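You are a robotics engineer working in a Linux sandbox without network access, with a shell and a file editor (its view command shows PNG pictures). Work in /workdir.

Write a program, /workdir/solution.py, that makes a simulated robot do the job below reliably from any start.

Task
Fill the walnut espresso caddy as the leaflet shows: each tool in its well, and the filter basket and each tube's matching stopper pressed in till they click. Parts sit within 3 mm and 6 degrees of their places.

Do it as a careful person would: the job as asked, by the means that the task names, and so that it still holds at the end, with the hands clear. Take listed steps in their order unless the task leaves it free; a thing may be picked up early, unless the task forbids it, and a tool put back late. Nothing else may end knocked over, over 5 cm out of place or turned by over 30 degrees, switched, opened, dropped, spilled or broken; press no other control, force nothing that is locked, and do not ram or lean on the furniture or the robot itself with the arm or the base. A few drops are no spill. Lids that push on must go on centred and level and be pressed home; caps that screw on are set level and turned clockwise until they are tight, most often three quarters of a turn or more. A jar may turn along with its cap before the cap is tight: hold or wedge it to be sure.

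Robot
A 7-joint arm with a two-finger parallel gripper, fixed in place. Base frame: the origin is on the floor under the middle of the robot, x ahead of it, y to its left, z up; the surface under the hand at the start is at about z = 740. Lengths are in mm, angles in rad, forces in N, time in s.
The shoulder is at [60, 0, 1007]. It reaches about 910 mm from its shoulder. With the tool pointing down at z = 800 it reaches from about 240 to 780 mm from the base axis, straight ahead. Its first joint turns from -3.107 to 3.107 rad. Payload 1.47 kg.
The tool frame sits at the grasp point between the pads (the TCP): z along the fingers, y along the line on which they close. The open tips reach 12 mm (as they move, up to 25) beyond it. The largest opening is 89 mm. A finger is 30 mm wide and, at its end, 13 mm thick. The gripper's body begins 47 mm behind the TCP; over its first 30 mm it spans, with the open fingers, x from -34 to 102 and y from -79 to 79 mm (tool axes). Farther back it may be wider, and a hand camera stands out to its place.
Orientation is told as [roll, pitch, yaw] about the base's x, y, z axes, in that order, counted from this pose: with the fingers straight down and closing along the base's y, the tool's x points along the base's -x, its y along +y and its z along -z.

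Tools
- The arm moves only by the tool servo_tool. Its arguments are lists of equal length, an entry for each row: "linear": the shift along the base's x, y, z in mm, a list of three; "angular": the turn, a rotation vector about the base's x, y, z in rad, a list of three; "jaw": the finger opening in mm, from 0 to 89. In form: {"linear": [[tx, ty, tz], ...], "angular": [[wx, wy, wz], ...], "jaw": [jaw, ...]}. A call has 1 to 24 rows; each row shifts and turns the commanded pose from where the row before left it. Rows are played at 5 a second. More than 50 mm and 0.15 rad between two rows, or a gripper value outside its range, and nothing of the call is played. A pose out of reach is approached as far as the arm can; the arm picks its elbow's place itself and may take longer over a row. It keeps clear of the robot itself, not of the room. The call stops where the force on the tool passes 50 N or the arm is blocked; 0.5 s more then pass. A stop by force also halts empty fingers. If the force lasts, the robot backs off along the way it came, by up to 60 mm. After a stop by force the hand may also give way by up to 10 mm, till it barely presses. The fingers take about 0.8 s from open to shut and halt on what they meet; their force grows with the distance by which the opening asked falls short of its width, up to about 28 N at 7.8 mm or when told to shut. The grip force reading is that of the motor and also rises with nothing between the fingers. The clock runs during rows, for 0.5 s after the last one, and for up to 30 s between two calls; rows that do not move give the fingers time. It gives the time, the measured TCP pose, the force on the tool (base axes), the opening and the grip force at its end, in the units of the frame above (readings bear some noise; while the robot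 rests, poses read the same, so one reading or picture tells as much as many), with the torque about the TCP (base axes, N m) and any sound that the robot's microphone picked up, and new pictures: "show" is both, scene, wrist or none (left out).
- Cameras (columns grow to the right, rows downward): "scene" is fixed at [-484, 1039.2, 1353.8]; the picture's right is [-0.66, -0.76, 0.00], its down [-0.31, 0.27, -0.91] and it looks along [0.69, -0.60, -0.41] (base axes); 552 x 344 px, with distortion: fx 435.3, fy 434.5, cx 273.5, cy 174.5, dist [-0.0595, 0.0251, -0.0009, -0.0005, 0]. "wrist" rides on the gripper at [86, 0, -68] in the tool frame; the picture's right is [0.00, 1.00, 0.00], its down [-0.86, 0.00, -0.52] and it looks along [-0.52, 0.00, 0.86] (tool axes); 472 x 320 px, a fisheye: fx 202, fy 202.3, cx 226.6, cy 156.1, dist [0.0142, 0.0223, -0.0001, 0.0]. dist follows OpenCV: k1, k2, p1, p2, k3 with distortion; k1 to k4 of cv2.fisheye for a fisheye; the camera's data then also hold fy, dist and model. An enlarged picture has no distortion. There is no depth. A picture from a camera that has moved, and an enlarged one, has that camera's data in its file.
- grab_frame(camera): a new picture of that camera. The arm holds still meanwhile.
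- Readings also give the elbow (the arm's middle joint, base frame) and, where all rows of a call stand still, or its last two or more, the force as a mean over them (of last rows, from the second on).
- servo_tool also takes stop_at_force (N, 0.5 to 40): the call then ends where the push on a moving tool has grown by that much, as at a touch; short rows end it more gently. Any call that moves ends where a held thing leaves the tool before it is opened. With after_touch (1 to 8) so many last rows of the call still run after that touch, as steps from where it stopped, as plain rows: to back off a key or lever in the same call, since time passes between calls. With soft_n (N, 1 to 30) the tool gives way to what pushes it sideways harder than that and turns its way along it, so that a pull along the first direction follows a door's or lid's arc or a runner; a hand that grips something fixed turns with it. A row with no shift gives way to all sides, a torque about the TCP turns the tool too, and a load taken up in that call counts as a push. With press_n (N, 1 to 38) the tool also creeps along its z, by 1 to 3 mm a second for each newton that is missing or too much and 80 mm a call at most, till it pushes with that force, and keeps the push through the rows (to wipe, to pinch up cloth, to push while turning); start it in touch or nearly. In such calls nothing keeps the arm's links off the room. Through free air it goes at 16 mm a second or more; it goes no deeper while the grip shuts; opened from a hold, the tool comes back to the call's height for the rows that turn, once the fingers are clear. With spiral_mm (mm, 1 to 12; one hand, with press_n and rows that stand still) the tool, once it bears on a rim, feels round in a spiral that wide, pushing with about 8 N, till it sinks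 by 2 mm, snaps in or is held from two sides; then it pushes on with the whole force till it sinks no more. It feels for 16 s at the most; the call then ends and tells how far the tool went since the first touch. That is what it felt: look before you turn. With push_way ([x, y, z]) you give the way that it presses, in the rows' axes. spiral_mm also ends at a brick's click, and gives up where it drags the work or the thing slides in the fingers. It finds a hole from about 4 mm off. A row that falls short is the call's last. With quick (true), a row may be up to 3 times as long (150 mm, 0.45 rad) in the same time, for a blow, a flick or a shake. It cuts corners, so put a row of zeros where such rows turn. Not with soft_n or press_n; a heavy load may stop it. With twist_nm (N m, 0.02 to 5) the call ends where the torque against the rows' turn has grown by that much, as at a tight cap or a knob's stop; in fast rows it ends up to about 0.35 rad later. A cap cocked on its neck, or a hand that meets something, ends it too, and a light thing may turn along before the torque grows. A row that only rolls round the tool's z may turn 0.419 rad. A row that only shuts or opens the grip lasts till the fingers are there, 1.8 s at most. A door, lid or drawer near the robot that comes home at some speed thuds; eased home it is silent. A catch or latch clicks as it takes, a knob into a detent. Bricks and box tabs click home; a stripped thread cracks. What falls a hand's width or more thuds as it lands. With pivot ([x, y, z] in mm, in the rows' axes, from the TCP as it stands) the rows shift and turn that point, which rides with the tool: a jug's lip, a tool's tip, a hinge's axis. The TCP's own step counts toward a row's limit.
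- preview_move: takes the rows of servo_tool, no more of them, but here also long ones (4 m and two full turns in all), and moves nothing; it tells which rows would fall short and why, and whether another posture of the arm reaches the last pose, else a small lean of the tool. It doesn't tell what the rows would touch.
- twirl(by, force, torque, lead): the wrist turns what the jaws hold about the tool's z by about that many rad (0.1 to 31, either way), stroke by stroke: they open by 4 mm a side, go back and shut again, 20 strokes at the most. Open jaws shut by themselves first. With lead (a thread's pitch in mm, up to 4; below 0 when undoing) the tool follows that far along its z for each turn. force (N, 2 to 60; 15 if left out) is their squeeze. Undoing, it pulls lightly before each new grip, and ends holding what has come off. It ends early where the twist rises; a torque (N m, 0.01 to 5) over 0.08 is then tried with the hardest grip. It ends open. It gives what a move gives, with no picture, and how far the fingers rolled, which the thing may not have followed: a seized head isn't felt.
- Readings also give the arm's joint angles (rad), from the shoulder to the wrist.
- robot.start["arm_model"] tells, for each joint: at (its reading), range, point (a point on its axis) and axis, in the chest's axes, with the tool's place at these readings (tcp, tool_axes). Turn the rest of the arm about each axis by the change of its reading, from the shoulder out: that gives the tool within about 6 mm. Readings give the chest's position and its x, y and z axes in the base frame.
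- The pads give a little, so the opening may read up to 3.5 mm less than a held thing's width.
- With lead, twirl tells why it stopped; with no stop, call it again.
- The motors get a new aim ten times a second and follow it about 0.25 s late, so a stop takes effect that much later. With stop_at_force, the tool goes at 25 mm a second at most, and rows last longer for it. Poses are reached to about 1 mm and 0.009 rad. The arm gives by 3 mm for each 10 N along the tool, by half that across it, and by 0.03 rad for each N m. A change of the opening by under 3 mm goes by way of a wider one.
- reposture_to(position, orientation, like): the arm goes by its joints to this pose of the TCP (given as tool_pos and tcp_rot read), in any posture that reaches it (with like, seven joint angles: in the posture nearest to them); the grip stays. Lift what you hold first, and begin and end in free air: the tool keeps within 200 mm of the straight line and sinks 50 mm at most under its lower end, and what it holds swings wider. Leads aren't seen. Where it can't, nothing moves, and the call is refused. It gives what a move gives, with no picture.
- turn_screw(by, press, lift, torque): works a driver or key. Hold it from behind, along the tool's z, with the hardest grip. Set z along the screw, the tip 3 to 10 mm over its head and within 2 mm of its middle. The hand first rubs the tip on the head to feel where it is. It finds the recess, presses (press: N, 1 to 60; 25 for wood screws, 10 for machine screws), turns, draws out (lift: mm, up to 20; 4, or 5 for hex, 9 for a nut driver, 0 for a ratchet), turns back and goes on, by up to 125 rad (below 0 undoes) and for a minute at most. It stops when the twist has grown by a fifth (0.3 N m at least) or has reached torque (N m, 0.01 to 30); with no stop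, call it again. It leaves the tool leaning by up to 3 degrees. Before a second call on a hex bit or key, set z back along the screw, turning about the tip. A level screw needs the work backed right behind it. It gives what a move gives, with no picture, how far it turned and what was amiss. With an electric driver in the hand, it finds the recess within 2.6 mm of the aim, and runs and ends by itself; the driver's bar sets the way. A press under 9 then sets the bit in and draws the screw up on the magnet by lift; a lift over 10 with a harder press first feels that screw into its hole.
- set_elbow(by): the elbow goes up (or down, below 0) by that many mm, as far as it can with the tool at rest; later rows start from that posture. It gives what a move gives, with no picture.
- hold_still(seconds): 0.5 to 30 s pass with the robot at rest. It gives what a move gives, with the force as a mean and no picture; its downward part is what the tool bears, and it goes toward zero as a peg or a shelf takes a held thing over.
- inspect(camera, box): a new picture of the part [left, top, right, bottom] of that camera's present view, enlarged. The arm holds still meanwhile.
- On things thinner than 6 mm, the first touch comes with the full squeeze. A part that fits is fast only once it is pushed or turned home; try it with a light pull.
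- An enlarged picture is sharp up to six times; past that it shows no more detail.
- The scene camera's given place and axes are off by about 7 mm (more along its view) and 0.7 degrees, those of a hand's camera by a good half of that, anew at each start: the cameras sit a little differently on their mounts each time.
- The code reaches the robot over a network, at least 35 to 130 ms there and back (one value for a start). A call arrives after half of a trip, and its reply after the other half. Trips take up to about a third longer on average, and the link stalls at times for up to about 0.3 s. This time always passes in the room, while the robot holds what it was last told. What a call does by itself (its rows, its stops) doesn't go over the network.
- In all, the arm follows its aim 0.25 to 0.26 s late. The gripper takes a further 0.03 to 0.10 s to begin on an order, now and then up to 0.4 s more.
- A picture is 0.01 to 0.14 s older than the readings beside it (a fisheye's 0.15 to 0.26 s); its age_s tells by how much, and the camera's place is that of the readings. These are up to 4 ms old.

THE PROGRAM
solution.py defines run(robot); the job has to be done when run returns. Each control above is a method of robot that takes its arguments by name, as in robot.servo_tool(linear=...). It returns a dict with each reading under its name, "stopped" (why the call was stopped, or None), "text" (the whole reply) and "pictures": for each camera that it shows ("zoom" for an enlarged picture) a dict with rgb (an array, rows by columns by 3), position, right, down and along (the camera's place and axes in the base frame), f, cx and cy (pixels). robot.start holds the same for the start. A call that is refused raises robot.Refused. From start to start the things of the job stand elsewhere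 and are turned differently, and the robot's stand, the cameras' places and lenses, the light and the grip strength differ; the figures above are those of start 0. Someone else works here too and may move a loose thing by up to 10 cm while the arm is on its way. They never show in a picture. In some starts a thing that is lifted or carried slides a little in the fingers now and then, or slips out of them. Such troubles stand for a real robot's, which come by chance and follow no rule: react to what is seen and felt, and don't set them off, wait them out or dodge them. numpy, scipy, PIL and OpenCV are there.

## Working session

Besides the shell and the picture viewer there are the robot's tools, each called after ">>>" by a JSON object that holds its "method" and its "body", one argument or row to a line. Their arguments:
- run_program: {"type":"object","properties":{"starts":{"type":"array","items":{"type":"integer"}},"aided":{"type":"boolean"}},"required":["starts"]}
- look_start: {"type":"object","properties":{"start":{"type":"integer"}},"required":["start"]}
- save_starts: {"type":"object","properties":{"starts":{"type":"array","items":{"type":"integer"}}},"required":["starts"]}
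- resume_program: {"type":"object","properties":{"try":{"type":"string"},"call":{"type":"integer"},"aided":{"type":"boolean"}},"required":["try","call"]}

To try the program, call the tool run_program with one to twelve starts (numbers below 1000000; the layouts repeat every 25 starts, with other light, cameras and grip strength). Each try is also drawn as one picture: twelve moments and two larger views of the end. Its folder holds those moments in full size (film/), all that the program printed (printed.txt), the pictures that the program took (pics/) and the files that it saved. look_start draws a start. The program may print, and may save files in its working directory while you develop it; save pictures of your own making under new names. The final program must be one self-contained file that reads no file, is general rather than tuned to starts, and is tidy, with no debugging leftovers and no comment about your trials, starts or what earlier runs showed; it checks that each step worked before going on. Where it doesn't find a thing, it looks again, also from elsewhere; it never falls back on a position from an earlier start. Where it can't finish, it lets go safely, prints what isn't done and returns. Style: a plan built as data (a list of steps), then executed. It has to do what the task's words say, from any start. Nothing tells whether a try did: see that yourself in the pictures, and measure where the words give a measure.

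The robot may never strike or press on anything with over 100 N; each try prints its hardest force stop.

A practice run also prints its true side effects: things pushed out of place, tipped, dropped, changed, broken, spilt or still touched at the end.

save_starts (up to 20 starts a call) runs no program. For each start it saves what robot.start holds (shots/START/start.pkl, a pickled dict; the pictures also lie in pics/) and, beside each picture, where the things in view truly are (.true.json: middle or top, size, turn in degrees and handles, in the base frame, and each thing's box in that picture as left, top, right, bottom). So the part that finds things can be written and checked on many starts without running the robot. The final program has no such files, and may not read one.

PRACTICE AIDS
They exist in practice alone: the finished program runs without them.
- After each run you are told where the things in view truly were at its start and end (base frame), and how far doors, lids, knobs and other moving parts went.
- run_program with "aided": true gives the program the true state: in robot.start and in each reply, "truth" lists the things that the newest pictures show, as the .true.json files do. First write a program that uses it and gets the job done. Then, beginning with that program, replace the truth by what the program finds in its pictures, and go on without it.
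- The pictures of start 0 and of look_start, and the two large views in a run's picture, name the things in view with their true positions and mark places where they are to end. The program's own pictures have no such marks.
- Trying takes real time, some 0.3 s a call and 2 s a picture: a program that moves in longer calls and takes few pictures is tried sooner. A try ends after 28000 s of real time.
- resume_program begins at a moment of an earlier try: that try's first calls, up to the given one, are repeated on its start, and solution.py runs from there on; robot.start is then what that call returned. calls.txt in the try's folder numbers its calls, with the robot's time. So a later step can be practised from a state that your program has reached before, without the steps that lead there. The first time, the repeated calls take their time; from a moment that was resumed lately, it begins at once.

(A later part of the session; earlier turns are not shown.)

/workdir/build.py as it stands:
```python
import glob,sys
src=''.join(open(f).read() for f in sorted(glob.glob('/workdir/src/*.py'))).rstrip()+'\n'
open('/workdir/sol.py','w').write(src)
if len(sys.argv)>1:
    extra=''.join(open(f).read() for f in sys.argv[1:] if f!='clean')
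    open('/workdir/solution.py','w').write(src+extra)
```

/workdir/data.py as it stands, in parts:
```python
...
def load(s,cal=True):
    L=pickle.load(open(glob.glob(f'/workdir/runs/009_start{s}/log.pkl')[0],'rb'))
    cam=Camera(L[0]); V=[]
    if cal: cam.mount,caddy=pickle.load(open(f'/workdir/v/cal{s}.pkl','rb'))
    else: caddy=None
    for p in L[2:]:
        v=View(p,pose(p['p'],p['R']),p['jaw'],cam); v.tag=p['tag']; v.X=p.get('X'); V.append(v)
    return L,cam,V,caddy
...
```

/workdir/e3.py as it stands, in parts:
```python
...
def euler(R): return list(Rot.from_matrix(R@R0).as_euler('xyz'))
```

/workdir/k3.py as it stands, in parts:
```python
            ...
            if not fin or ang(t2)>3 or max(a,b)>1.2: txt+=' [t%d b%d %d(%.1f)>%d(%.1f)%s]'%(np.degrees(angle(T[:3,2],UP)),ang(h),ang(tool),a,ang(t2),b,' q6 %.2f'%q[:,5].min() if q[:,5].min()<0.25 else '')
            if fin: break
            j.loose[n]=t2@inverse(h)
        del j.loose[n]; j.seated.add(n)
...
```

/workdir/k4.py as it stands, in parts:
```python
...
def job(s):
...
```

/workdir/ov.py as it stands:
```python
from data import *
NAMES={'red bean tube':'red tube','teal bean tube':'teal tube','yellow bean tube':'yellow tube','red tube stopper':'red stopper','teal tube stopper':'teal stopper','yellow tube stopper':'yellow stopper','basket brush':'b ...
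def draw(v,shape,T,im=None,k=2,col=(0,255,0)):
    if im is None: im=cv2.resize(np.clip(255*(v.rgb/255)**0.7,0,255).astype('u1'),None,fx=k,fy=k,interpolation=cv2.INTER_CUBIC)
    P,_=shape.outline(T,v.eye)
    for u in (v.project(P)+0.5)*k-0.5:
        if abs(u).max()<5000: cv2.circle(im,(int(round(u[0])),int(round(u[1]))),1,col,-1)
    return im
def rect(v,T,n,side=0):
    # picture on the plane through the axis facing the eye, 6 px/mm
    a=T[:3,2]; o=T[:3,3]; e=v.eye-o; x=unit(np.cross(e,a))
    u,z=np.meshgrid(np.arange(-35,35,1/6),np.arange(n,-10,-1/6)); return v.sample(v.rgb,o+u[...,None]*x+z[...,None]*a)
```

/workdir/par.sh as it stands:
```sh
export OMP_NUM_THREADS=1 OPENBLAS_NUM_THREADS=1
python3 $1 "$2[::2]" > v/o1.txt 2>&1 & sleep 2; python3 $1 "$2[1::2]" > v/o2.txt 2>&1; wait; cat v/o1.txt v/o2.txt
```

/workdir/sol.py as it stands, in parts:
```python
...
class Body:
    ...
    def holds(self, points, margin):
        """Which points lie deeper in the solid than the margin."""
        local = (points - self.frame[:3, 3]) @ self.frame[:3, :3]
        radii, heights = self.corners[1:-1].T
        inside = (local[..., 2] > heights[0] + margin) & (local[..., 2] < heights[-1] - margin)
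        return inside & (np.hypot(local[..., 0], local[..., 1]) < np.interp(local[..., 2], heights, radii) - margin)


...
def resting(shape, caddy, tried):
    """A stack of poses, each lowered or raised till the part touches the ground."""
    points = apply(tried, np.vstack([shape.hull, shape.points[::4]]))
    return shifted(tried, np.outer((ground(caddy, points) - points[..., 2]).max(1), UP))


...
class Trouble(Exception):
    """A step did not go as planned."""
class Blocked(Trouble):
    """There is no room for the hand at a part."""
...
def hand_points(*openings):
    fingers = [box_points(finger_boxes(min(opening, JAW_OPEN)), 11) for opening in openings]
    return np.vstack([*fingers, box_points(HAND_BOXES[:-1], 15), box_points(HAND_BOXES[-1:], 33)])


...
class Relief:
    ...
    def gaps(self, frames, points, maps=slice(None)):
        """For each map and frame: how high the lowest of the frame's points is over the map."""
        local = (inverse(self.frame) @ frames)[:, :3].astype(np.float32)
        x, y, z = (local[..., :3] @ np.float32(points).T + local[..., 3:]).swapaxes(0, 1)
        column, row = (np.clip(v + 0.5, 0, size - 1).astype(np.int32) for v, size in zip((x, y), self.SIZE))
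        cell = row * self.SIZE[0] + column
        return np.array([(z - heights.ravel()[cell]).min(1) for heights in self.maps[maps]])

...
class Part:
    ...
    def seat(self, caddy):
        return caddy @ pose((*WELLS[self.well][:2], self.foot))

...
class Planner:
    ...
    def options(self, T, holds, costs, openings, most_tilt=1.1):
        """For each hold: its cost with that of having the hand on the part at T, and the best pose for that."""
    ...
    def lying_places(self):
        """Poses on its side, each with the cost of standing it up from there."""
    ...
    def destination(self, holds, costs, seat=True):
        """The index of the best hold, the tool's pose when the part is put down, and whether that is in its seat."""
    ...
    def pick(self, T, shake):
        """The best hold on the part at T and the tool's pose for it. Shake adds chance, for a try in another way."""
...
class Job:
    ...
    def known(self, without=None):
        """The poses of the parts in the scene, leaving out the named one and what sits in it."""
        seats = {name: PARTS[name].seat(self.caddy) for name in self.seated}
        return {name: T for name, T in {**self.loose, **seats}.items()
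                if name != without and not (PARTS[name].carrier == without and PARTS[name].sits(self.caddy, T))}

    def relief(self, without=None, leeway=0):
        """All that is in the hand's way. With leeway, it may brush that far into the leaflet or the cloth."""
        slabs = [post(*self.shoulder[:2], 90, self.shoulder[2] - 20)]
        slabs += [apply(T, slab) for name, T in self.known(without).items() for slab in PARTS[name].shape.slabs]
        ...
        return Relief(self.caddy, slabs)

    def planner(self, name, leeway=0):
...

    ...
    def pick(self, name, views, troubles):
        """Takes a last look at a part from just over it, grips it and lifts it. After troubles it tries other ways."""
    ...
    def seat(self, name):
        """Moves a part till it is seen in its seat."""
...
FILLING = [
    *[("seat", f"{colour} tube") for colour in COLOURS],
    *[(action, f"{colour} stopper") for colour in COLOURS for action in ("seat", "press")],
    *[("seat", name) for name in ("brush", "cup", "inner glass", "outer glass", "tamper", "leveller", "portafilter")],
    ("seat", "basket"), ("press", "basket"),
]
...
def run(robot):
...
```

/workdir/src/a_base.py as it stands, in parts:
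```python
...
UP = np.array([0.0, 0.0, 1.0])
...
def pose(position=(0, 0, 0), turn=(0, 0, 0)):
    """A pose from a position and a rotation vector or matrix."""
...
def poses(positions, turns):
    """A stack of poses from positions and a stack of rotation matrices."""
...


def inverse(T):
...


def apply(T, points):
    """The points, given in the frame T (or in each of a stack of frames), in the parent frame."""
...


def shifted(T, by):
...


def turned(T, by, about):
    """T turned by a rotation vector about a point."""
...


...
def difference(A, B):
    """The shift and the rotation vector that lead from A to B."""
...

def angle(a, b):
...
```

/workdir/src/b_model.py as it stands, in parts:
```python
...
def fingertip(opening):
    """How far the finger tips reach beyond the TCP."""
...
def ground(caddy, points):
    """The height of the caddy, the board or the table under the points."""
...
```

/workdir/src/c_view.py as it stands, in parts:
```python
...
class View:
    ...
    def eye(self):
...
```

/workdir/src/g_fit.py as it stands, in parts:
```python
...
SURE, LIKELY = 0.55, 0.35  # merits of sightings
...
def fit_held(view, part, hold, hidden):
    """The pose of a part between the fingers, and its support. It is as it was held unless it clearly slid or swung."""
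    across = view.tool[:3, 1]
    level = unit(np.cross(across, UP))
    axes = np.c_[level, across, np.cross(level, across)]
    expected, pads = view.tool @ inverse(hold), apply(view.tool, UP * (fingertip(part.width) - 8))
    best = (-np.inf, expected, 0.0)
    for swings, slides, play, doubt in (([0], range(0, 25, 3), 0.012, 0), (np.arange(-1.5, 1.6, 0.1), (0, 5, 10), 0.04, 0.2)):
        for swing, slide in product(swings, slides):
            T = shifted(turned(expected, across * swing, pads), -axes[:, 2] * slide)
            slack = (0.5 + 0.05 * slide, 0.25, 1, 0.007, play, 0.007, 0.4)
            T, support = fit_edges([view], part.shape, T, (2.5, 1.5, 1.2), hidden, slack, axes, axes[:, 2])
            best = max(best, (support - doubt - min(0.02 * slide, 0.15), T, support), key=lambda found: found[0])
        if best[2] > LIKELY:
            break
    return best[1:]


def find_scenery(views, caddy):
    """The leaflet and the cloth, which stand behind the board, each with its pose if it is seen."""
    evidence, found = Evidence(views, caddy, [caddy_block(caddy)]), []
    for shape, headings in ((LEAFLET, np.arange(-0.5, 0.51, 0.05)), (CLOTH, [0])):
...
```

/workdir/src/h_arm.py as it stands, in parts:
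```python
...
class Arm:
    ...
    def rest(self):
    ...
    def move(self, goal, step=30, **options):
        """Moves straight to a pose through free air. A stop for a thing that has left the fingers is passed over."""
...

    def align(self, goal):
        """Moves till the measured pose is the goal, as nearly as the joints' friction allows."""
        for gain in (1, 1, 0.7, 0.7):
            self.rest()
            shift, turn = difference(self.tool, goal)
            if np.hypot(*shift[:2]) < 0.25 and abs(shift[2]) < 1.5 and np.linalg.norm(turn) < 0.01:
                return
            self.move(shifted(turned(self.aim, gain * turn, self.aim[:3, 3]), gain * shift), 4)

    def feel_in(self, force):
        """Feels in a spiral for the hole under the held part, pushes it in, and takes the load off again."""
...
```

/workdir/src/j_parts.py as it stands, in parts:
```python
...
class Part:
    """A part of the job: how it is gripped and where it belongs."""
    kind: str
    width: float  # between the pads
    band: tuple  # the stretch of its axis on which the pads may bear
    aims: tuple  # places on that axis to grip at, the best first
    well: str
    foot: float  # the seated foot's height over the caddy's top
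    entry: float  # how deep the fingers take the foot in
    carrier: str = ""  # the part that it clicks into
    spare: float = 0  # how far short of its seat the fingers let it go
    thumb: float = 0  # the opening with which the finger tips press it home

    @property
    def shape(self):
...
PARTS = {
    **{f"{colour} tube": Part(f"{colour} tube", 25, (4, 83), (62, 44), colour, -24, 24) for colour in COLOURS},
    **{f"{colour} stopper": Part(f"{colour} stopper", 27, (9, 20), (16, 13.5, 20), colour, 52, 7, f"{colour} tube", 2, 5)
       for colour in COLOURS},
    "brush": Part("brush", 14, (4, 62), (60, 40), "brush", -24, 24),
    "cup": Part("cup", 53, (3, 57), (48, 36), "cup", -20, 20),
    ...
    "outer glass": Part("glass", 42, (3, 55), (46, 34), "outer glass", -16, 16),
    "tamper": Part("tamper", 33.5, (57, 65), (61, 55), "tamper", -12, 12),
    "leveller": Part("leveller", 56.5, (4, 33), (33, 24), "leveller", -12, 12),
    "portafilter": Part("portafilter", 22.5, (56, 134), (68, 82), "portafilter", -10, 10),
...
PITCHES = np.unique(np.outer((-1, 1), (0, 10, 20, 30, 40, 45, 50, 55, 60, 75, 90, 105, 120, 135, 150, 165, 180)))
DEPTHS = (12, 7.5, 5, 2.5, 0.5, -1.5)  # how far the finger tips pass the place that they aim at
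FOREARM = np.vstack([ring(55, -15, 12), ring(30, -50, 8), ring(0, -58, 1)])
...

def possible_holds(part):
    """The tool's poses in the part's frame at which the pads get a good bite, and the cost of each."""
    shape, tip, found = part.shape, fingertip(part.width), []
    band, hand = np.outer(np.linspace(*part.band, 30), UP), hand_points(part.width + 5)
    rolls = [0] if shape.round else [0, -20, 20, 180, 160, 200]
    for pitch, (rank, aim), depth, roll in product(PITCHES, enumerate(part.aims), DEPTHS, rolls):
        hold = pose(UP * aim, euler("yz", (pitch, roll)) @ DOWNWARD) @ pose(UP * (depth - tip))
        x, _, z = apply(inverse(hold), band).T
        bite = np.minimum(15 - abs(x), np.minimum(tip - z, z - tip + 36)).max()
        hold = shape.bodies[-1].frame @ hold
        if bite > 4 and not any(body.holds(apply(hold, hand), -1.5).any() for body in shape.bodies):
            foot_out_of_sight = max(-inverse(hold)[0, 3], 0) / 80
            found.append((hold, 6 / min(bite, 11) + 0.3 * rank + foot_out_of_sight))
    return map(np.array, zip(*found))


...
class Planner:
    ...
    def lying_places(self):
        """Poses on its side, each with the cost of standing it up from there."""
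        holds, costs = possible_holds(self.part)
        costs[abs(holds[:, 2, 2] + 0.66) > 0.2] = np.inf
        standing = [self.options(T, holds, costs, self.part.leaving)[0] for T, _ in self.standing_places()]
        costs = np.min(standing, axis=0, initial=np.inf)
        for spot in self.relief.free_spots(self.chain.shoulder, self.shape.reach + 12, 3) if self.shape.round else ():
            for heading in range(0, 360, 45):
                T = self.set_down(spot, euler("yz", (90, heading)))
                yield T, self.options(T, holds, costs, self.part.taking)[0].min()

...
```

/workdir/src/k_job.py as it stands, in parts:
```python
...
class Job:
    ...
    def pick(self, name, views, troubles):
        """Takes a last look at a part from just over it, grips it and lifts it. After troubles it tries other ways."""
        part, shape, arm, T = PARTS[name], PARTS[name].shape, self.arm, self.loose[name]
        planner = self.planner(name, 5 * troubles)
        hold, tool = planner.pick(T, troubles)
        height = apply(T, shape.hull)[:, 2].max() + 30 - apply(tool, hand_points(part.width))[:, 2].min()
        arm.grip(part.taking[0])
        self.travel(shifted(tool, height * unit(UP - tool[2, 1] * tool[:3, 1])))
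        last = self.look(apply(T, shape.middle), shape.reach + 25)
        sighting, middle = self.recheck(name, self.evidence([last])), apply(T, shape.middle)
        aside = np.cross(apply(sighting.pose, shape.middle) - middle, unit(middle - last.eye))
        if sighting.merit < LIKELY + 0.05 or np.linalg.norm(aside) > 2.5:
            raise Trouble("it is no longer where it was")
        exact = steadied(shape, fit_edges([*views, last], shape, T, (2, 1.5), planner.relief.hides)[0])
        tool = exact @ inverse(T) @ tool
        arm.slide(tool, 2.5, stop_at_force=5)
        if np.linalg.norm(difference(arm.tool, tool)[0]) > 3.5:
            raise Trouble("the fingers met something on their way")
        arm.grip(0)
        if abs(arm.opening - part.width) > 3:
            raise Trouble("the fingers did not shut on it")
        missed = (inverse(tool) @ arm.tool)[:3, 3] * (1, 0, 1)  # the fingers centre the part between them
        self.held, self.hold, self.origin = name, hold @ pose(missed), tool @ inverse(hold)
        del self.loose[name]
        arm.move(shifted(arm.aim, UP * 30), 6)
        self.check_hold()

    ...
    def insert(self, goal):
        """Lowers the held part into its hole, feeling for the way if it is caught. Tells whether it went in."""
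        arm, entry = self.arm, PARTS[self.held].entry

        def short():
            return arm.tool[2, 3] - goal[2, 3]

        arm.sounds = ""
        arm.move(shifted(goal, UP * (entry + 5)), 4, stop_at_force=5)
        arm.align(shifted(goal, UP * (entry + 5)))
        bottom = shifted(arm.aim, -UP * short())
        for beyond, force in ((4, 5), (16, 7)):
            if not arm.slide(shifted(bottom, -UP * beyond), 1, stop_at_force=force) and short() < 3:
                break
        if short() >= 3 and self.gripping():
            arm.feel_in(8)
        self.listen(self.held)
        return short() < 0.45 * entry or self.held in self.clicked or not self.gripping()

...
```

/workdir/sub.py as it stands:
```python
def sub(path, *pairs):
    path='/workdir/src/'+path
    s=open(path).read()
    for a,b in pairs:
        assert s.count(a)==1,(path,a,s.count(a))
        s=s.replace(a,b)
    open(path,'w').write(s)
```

```bash
cd /workdir && cp -r src v/src_014
python3 - <<'E'
from sub import sub
sub('j_parts.py',
('''    aims: tuple  # places on that axis to grip at, the best first
''','''    aims: tuple  # places on that axis to grip at
'''),
('''    "brush": Part("brush", 14, (4, 62), (60, 40), "brush", -24, 24),''','''    "brush": Part("brush", 14, (4, 69), (62, 50), "brush", -24, 24),'''),
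('''(57, 65), (61, 55), "tamper"''','''(57, 65), (61, 45), "tamper"'''),
('''(4, 33), (33, 24), "leveller"''','''(4, 33), (28, 18), "leveller"'''),
('''DEPTHS = (12, 7.5, 5, 2.5, 0.5, -1.5)  #''','''DEPTHS = (12, 9.5, 7.5, 5, 2.5, 0.5, -1.5, -4, -9)  #'''),
('''np.linspace(*part.band, 30)''','''np.linspace(*part.band, 100)'''),
('''    for pitch, (rank, aim), depth, roll in product(PITCHES, enumerate(part.aims), DEPTHS, rolls):''','''    for pitch, aim, depth, roll in product(PITCHES, part.aims, DEPTHS, rolls):'''),
('''        if bite > 4 and not any(body.holds(apply(hold, hand), -1.5).any() for body in shape.bodies):
            foot_out_of_sight = max(-inverse(hold)[0, 3], 0) / 80
            found.append((hold, 6 / min(bite, 11) + 0.3 * rank + foot_out_of_sight))
''','''        if bite > min(4, part.width / 5) and not any(body.holds(apply(hold, hand), -1.5).any() for body in shape.bodies):
            shallow = max(30 - (tip - z[abs(x) < 15]).max(), 0) / 25
            foot_out_of_sight = max(-inverse(hold)[0, 3], 0) / 80
            found.append((hold, 6 / min(bite, 11) + shallow + foot_out_of_sight))
'''))
sub('g_fit.py',
('''        if best[2] > LIKELY:
            break
    return best[1:]
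''','''        if best[2] > LIKELY:
            break
    _, T, support = best
    aside, _, rise = (apply(T, part.shape.middle) - apply(expected, part.shape.middle)) @ axes
    if abs(aside) > 1.8 or abs(difference(expected, T)[1] @ across) > 0.045:
        return T, support
    return shifted(expected, axes[:, 2] * rise * (abs(rise) > 2)), support
'''))
sub('h_arm.py',
('''    def align(self, goal):
        """Moves till the measured pose is the goal, as nearly as the joints' friction allows."""
        for gain in (1, 1, 0.7, 0.7):
            self.rest()
            shift, turn = difference(self.tool, goal)
            if np.hypot(*shift[:2]) < 0.25 and abs(shift[2]) < 1.5 and np.linalg.norm(turn) < 0.01:
                return
            self.move(shifted(turned(self.aim, gain * turn, self.aim[:3, 3]), gain * shift), 4)

''',''))
sub('k_job.py',
('''        arm.align(shifted(goal, UP * (entry + 5)))
        bottom = shifted(arm.aim, -UP * short())
''',''),
('''shifted(bottom, -UP * beyond)''','''shifted(goal, -UP * beyond)'''),
('''        missed = (inverse(tool) @ arm.tool)[:3, 3] * (1, 0, 1)  # the fingers centre the part between them
        self.held, self.hold, self.origin = name, hold @ pose(missed), tool @ inverse(hold)
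''','''        shift, turn = difference(np.eye(4), inverse(tool) @ arm.tool)
        missed = pose(shift * (1, 0, 1), turn * (0, 1, 0))  # the pads centre the part and square it up
        self.held, self.hold, self.origin = name, hold @ missed, tool @ inverse(hold)
'''))
E
sed -i "/_wrap(Arm, 'align'/d" dev.py; python3 build.py && cat > k5.py <<'E'
from k4 import *
for n in ('red tube','red stopper','brush','cup','inner glass','tamper','leveller','portafilter','basket'):
    t=time.time(); h,c=possible_holds(PARTS[n]); tip=fingertip(PARTS[n].width)
    i=np.argsort(c)[:4]; print(n,len(c),'%.2fs'%(time.time()-t),[(round(np.degrees(angle(h[k,:3,2],-UP))),apply(h[k],UP*tip)[[0,2]].round(1).tolist(),round(c[k],2)) for k in i])
E
python3 k5.py; grep -n "aims" src/*.py
```

```text
red tube 496 0.27s [(180, [0.0, 69.5], np.float64(0.55)), (180, [0.0, 67.0], np.float64(0.55)), (180, [0.0, 64.5], np.float64(0.55)), (180, [0.0, 62.5], np.float64(0.55))]
red stopper 539 0.34s [(180, [-0.0, 32.0], np.float64(0.83)), (180, [0.0, 32.0], np.float64(0.83)), (165, [3.1, 31.6], np.float64(0.84)), (150, [6.0, 30.4], np.float64(0.88))]
brush 499 0.28s [(180, [0.0, 74.0], np.float64(0.55)), (180, [0.0, 71.5], np.float64(0.55)), (180, [0.0, 69.5], np.float64(0.55)), (180, [0.0, 67.0], np.float64(0.55))]
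cup 483 0.26s [(180, [0.0, 60.0], np.float64(0.55)), (180, [0.0, 57.5], np.float64(0.55)), (180, [0.0, 55.5], np.float64(0.55)), (150, [6.0, 58.4], np.float64(0.55))]
inner glass 483 0.22s [(180, [0.0, 58.0], np.float64(0.55)), (180, [0.0, 55.5], np.float64(0.55)), (180, [0.0, 53.5], np.float64(0.55)), (150, [6.0, 56.4], np.float64(0.55))]
tamper 277 0.20s [(10, [2.1, 33.2], np.float64(0.55)), (0, [0.0, 33.0], np.float64(0.55)), (20, [4.1, 33.7], np.float64(0.55)), (0, [0.0, 35.5], np.float64(0.57))]
leveller 453 0.21s [(180, [0.0, 40.0], np.float64(0.55)), (180, [0.0, 37.5], np.float64(0.55)), (180, [0.0, 35.5], np.float64(0.55)), (150, [4.7, 36.2], np.float64(0.55))]
portafilter 2086 1.53s [(80, [-79.5, 22.6], np.float64(0.55)), (81, [-79.5, 22.6], np.float64(0.55)), (81, [-79.5, 22.6], np.float64(0.55)), (90, [-86.0, 23.0], np.float64(0.55))]
basket 132 0.07s [(180, [0.0, 37.5], np.float64(1.25)), (0, [0.0, 13.5], np.float64(1.25)), (180, [-0.0, 37.5], np.float64(1.25)), (10, [2.1, 13.7], np.float64(1.25))]
src/j_parts.py:9:    aims: tuple  # places on that axis to grip at
src/j_parts.py:67:    for pitch, aim, depth, roll in product(PITCHES, part.aims, DEPTHS, rolls):
```

```bash
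cd /workdir && python3 - <<'E'
from sub import sub
sub('j_parts.py',('(4, 69), (62, 50)','(4, 69), (66, 53)'))
s=open('k3.py').read()
s=s.replace("            if fin: break\n","            if fin: txt+=' z%.0f'%(apply(h,UP*fingertip(PARTS[n].width))[2]); break\n")
open('k3.py','w').write(s)
E
python3 build.py && time bash par.sh k3.py "[100,102,103,105]"
```

```text
100 77 s redtut z53 | tealtt [t89 b105 15(1.6)>15(0.4)] [t89 b50 40(0.7)>50(0.2)] z53 | yellot z53 | redsts z15 | tealss z8 | yellos z8 | brushb z41 | cupc z36 | innerg z24 | outerg z24 | tampet z33 | levell z18 | portap [t4 b15 10(0.3)>15(0.8)] z18 | baskeb z20
103 148 s redtut z53 | tealtt z53 | yellot [t89 b105 16(0.6)>15(0.6)] [t90 b40 50(0.7)>40(0.2)] z53 | redsts [t89 b90 1(0.6)>0(0.4)] [t89 b45 45(0.9)>45(0.8)] z8 | tealss z8 | yellos z8 | brushb z41 | cupc z36 | innerg [t18 b10 8(0.2)>10(0.5)] z25 | outerg [t90 b120 29(0.3)>30(0.3)] [t89 b45 45(0.6)>45(0.2)] z24 | tampet z33 | levell z18 | portap [t4 b20 19(0.5)>20(0.3)] z14 | baskeb z20
102 63 s redtut z53 | tealtt [t0 b10 10(0.3)>10(0.3)] z53 | yellot z53 | redsts z8 | tealss [t0 b10 10(0.6)>10(0.4)] z11 | yellos z8 | brushb [t0 b10 10(0.2)>10(0.8)] z41 | cupc [t16 b10 12(0.2)>10(0.4)] z31 | innerg z24 | outerg z24 | tampet [t98 b45 53(0.4)>45(0.2)] z33 | levell z18 | portap [t4 b15 20(0.4)>15(0.8)] z18 | baskeb z20
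105 77 s redtut z53 | tealtt z53 | yellot z53 | redsts z8 | tealss z12 | yellos [t70 b50 25(1.2)>50(1.4)] z13 | brushb z41 | cupc [t22 b40 18(0.2)>40(0.2)] z36 | innerg z24 | outerg z24 | tampet z33 | levell [t23 b40 18(0.4)>40(0.3)] z18 | portap z14 | baskeb z20
real	3m45.599s
user	5m29.214s
sys	0m29.269s
```

```bash
cd /workdir && export OMP_NUM_THREADS=1 OPENBLAS_NUM_THREADS=1; cat > k6.py <<'E'
from k4 import *
import cProfile,pstats
j=job(103)
def f():
    for n in ('red tube','yellow tube','portafilter','cup'):
        t=time.time(); P=j.planner(n); P.pick(j.loose[n],0); print(n,time.time()-t)
cProfile.run('f()','v/prof'); pstats.Stats('v/prof').sort_stats('tottime').print_stats(8)
E
python3 k6.py | cut -c1-150 | grep -v "^$"
```

```text
red tube 5.8111114501953125
yellow tube 13.907731533050537Traceback (most recent call last):
  File "/workdir/k6.py", line 7, in <module>
    cProfile.run('f()','v/prof'); pstats.Stats('v/prof').sort_stats('tottime').print_stats(8)
    ~~~~~~~~~~~~^^^^^^^^^^^^^^^^
    return _pyprofile._Utils(Profile).run(statement, filename, sort)
           ~~~~~~~~~~~~~~~~~~~~~~~~~~~~~~^^^^^^^^^^^^^^^^^^^^^^^^^^^
    prof.run(statement)
    ~~~~~~~~^^^^^^^^^^^
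    return self.runctx(cmd, dict, dict)
           ~~~~~~~~~~~^^^^^^^^^^^^^^^^^
    exec(cmd, globals, locals)
    ~~~~^^^^^^^^^^^^^^^^^^^^^^
  File "<string>", line 1, in <module>
  File "/workdir/k6.py", line 6, in f
    t=time.time(); P=j.planner(n); P.pick(j.loose[n],0); print(n,time.time()-t)
                                   ~~~~~~^^^^^^^^^^^^^^
  File "/workdir/sol.py", line 1182, in pick
    index = self.destination(holds, costs)[0]
            ~~~~~~~~~~~~~~~~^^^^^^^^^^^^^^
  File "/workdir/sol.py", line 1172, in destination
    raise Trouble("there is no place to take it to")
sol.Trouble: there is no place to take it to
```

```bash
cd /workdir && export OMP_NUM_THREADS=1 OPENBLAS_NUM_THREADS=1; sed -i "s/'portafilter',//" k6.py; python3 k6.py | cut -c1-150 | grep -v "^$"
```

```text
red tube 4.845619201660156
yellow tube 13.240513801574707
cup 4.4432055950164795
Mon Dec 21 16:52:05 2026    v/prof
         1071645 function calls (1071643 primitive calls) in 22.530 seconds
   Ordered by: internal time
   List reduced from 222 to 8 due to restriction <8>
   ncalls  tottime  percall  cumtime  percall filename:lineno(function)
      150    5.805    0.039    6.574    0.044 /workdir/sol.py:989(gaps)
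     1323    3.640    0.003    5.084    0.004 /workdir/sol.py:822(forward)
       98    2.503    0.026   13.413    0.137 /workdir/sol.py:832(solve)
    16552    0.440    0.000    0.440    0.000 {method 'reduce' of 'numpy.ufunc' objects}
     9391    0.329    0.000    0.833    0.000 /workdir/sol.py:34(poses)
```

```bash
cd /workdir && cat > k7.py <<'E'
from k4 import *
def ang(t): return round(np.degrees(np.arccos(np.clip(-t[2,2],-1,1))))
def chain(j,n):
    txt=''
    for k in range(4):
        try:
            P=j.planner(n); T=j.loose[n]; h,tool=P.pick(T,0); _,t2,fin=P.destination(h[None],np.zeros(1))
        except Trouble as e: return False,txt+' FAIL '+str(e)[:14]
        txt+=' [b%d %d>%d]'%(ang(h),ang(tool),ang(t2))
        if fin: return True,txt
        j.loose[n]=t2@inverse(h)
    return False,txt+' LOOP'
if __name__=='__main__':
  out=[]
  for s in eval(sys.argv[1]):
    j=job(s); C=j.caddy; rng=np.random.default_rng(s); ok=tot=0
    for a,n in FILLING:
        if a=='press' or n not in j.loose: continue
        sh=PARTS[n].shape; T0=j.loose[n]; R=j.relief(n)
        for kind in 'md':
            if rng.random()<0.35: continue
            for _ in range(200):
                m0=apply(T0,sh.middle); u=rng.random()**2
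                if kind=='m': m=m0+rng.uniform(40,100)*pose(turn=UP*rng.uniform(0,6.3))[:3,0]; turn=pose(turn=UP*rng.uniform(-.5,.5))[:3,:3]@(T0[:3,:3] if T0[2,2]<.5 or not sh.round else np.eye(3))
                else: m=m0*(1-u)+u*PARTS[n].seat(C)[:3,3]+rng.normal(size=3)*35; turn=euler('yz',((rng.choice([90,90,90,180]) if sh.height<60 else 98 if n=='tamper' else 90) if sh.round else 0,rng.uniform(0,360)))
                T=resting(sh,C,poses(m-turn@sh.middle,turn[None]))[0]
                g=ground(C,apply(T,sh.hull)); loc=apply(inverse(C),apply(T,sh.middle))
                if R.gaps(T[None],sh.points,[0])[0,0]>-0.3 and np.ptp(g)<1 and loc[1]>-120: break
            else: continue
            j.loose[n]=T; good,txt=chain(j,n); ok+=good; tot+=1
            if not good:
                print(s,kind,n,loc[:2].round(),'r%.0f'%np.hypot(*(apply(T,sh.middle)-j.shoulder)[:2]),'t%d'%np.degrees(angle(T[:3,2],UP)),txt,flush=True); out.append((s,n,T))
        del j.loose[n]; j.seated.add(n)
    print(s,ok,'/',tot,flush=True)
  pickle.dump(out,open('v/fail%d.pkl'%eval(sys.argv[1])[0],'wb'))
E
time bash par.sh k7.py "[100,102,103,105,109,112]"
```

```text
100 m teal tube [ 79. 354.] r754 t89  FAIL the hand canno
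100 11 / 12
103 d brush [ 77. 141.] r632 t90  FAIL the hand canno
103 13 / 14
109 d teal stopper [-50. 114.] r515 t179  FAIL there is no pl
109 15 / 16
102 d yellow tube [-246.  -51.] r430 t89  FAIL the hand canno
102 18 / 19
105 d teal stopper [-398.    2.] r331 t179  FAIL there is no pl
105 d brush [ -9. 123.] r517 t90  FAIL the hand canno
105 14 / 16
112 16 / 16
real	6m37.935s
user	11m32.043s
sys	0m54.848s
```

```bash
cd /workdir && export OMP_NUM_THREADS=1 OPENBLAS_NUM_THREADS=1; cat > k8.py <<'E'
from k7 import *
F=[f for g in ('v/fail100.pkl','v/fail102.pkl') for f in pickle.load(open(g,'rb'))]
def state(s,n,T):
    j=job(s)
    for a,m in FILLING:
        if m==n: break
        if a=='seat' and m in j.loose: del j.loose[m]; j.seated.add(m)
    j.loose[n]=T; return j
if __name__=='__main__':
  for s,n,T in F:
    j=state(s,n,T); P=j.planner(n); h,c=possible_holds(PARTS[n]); c2,t=P.options(T,h,c,P.part.taking)
    print(s,n,'pitches',sorted({ang(x) for x in h[np.isfinite(c2)]}),'near',sorted((round(np.linalg.norm((U-T)[:2,3])),m) for m,U in j.known(n).items())[:2])
    if 'stopper' in n:
        print([round(x,1) for _,x in P.lying_places()])
        U=next(P.lying_places())[0]; print(sorted({ang(x) for x in h[np.isfinite(P.options(U,h,c,P.part.leaving)[0])]}))
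E
python3 k8.py
```

```text
100 teal tube pitches [] near [(148, 'brush'), (227, 'teal stopper')]
103 brush pitches [] near [(125, 'yellow stopper'), (125, 'yellow tube')]
109 teal stopper pitches [165, 180] near [(70, 'yellow tube'), (83, 'teal tube')]
[np.float64(8.0), np.float64(8.1), np.float64(8.0), np.float64(8.3), np.float64(inf), np.float64(inf), np.float64(inf), np.float64(inf), np.float64(inf), np.float64(inf), np.float64(inf), np.float64(inf), np.float64(inf), np.float64(inf), np.float64(9.0), np.float64(inf), np.float64(8.1), np.float64(inf), np.float64(8.2), np.float64(8.1), np.float64(inf), np.float64(inf), np.float64(inf), np.float64(8.0)]
[45, 50, 55, 60, 75, 90, 105, 120]
102 yellow tube pitches [] near [(55, 'outer glass'), (74, 'yellow stopper')]
105 teal stopper pitches [165] near [(119, 'tamper'), (132, 'cup')]
[np.float64(7.9), np.float64(inf), np.float64(inf), np.float64(inf), np.float64(inf), np.float64(inf), np.float64(inf), np.float64(7.9), np.float64(inf), np.float64(11.7), np.float64(inf), np.float64(inf), np.float64(inf), np.float64(inf), np.float64(7.8), np.float64(7.9), np.float64(inf), np.float64(inf), np.float64(inf), np.float64(9.7), np.float64(inf), np.float64(inf), np.float64(inf), np.float64(inf)]
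[50, 55, 60, 75, 90, 105]
105 brush pitches [] near [(71, 'yellow stopper'), (71, 'yellow tube')]
```

```bash
cd /workdir && python3 - <<'E'
from sub import sub
sub('j_parts.py',
('0.5, -1.5, -4, -9)  # how far the finger tips pass the place that they aim at','0.5, -1.5, -4, -9, -14)  # how far the finger tips pass the place aimed at'),
('def possible_holds(part):','def possible_holds(part, more_aims=()):'),
('product(PITCHES, part.aims, DEPTHS, rolls)','product(PITCHES, (*part.aims, *more_aims), DEPTHS, rolls)'),
('''        holds, costs = possible_holds(self.part)
        costs += shake * np.random.default_rng(shake).random(len(costs))
''','''        random = np.random.default_rng(shake)
        holds, costs = possible_holds(self.part, random.uniform(*self.part.band, min(shake, 2)))
        costs += shake * random.random(len(costs))
'''),
('raise Trouble("there is no place to take it to")','raise Blocked("there is no place to take it to")'))
E
python3 build.py dev.py; cat > k9.py <<'E'
from k8 import *
for s,n,T in F:
    j=state(s,n,T)
    for k in range(5):
        try: h,t=j.planner(n,5*k).pick(T,k); print(s,n,'ok at',k,ang(h),ang(t)); break
        except Trouble as e: pass
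    else: print(s,n,'FAIL')
E
OMP_NUM_THREADS=1 python3 k9.py
```

```text
100 teal tube ok at 2 120 30
103 brush ok at 1 90 0
109 teal stopper FAIL
102 yellow tube ok at 4 60 30
105 teal stopper FAIL
105 brush ok at 1 60 30
```

```bash
cd /workdir && cat > k10.py <<'E'
from k8 import *
for s,n,T in F:
    if 'stopper' not in n: continue
    j=state(s,n,T); P=j.planner(n); h,c=possible_holds(PARTS[n]); c2,t=P.options(T,h,c,P.part.taking)
    print(s,(inverse(j.caddy)@T)[:3,2:].T,'pitches',sorted({ang(x) for x in h[np.isfinite(c2)]}))
    hp=hand_points(*P.part.taking)
    for x,cc in zip(h,c):
        if ang(x) in(135,120) :
            p=apply(T@x,hp); g=p[:,2].min()-ground(j.caddy,T[:3,3])
            if g>-1: print(ang(x),round(cc,2),round(g,1),apply(x,UP*fingertip(27)).round(1),hp[p[:,2].argmin()])
E
OMP_NUM_THREADS=1 python3 k10.py
```

```text
109 [[  0.    -0.    -1.  ]
 [-49.56 114.47  -8.6 ]] pitches [165, 180]
105 [[  -0.     -0.     -1.  ]
 [-398.45    1.58  -20.6 ]] pitches [165]
```

```bash
cd /workdir && python3 - <<'E'
from sub import sub
sub('j_parts.py',('-4, -9, -14)','-4, -9)'))
E
python3 build.py dev.py; python3 -c "import solution"
```

```text
(no output)
```

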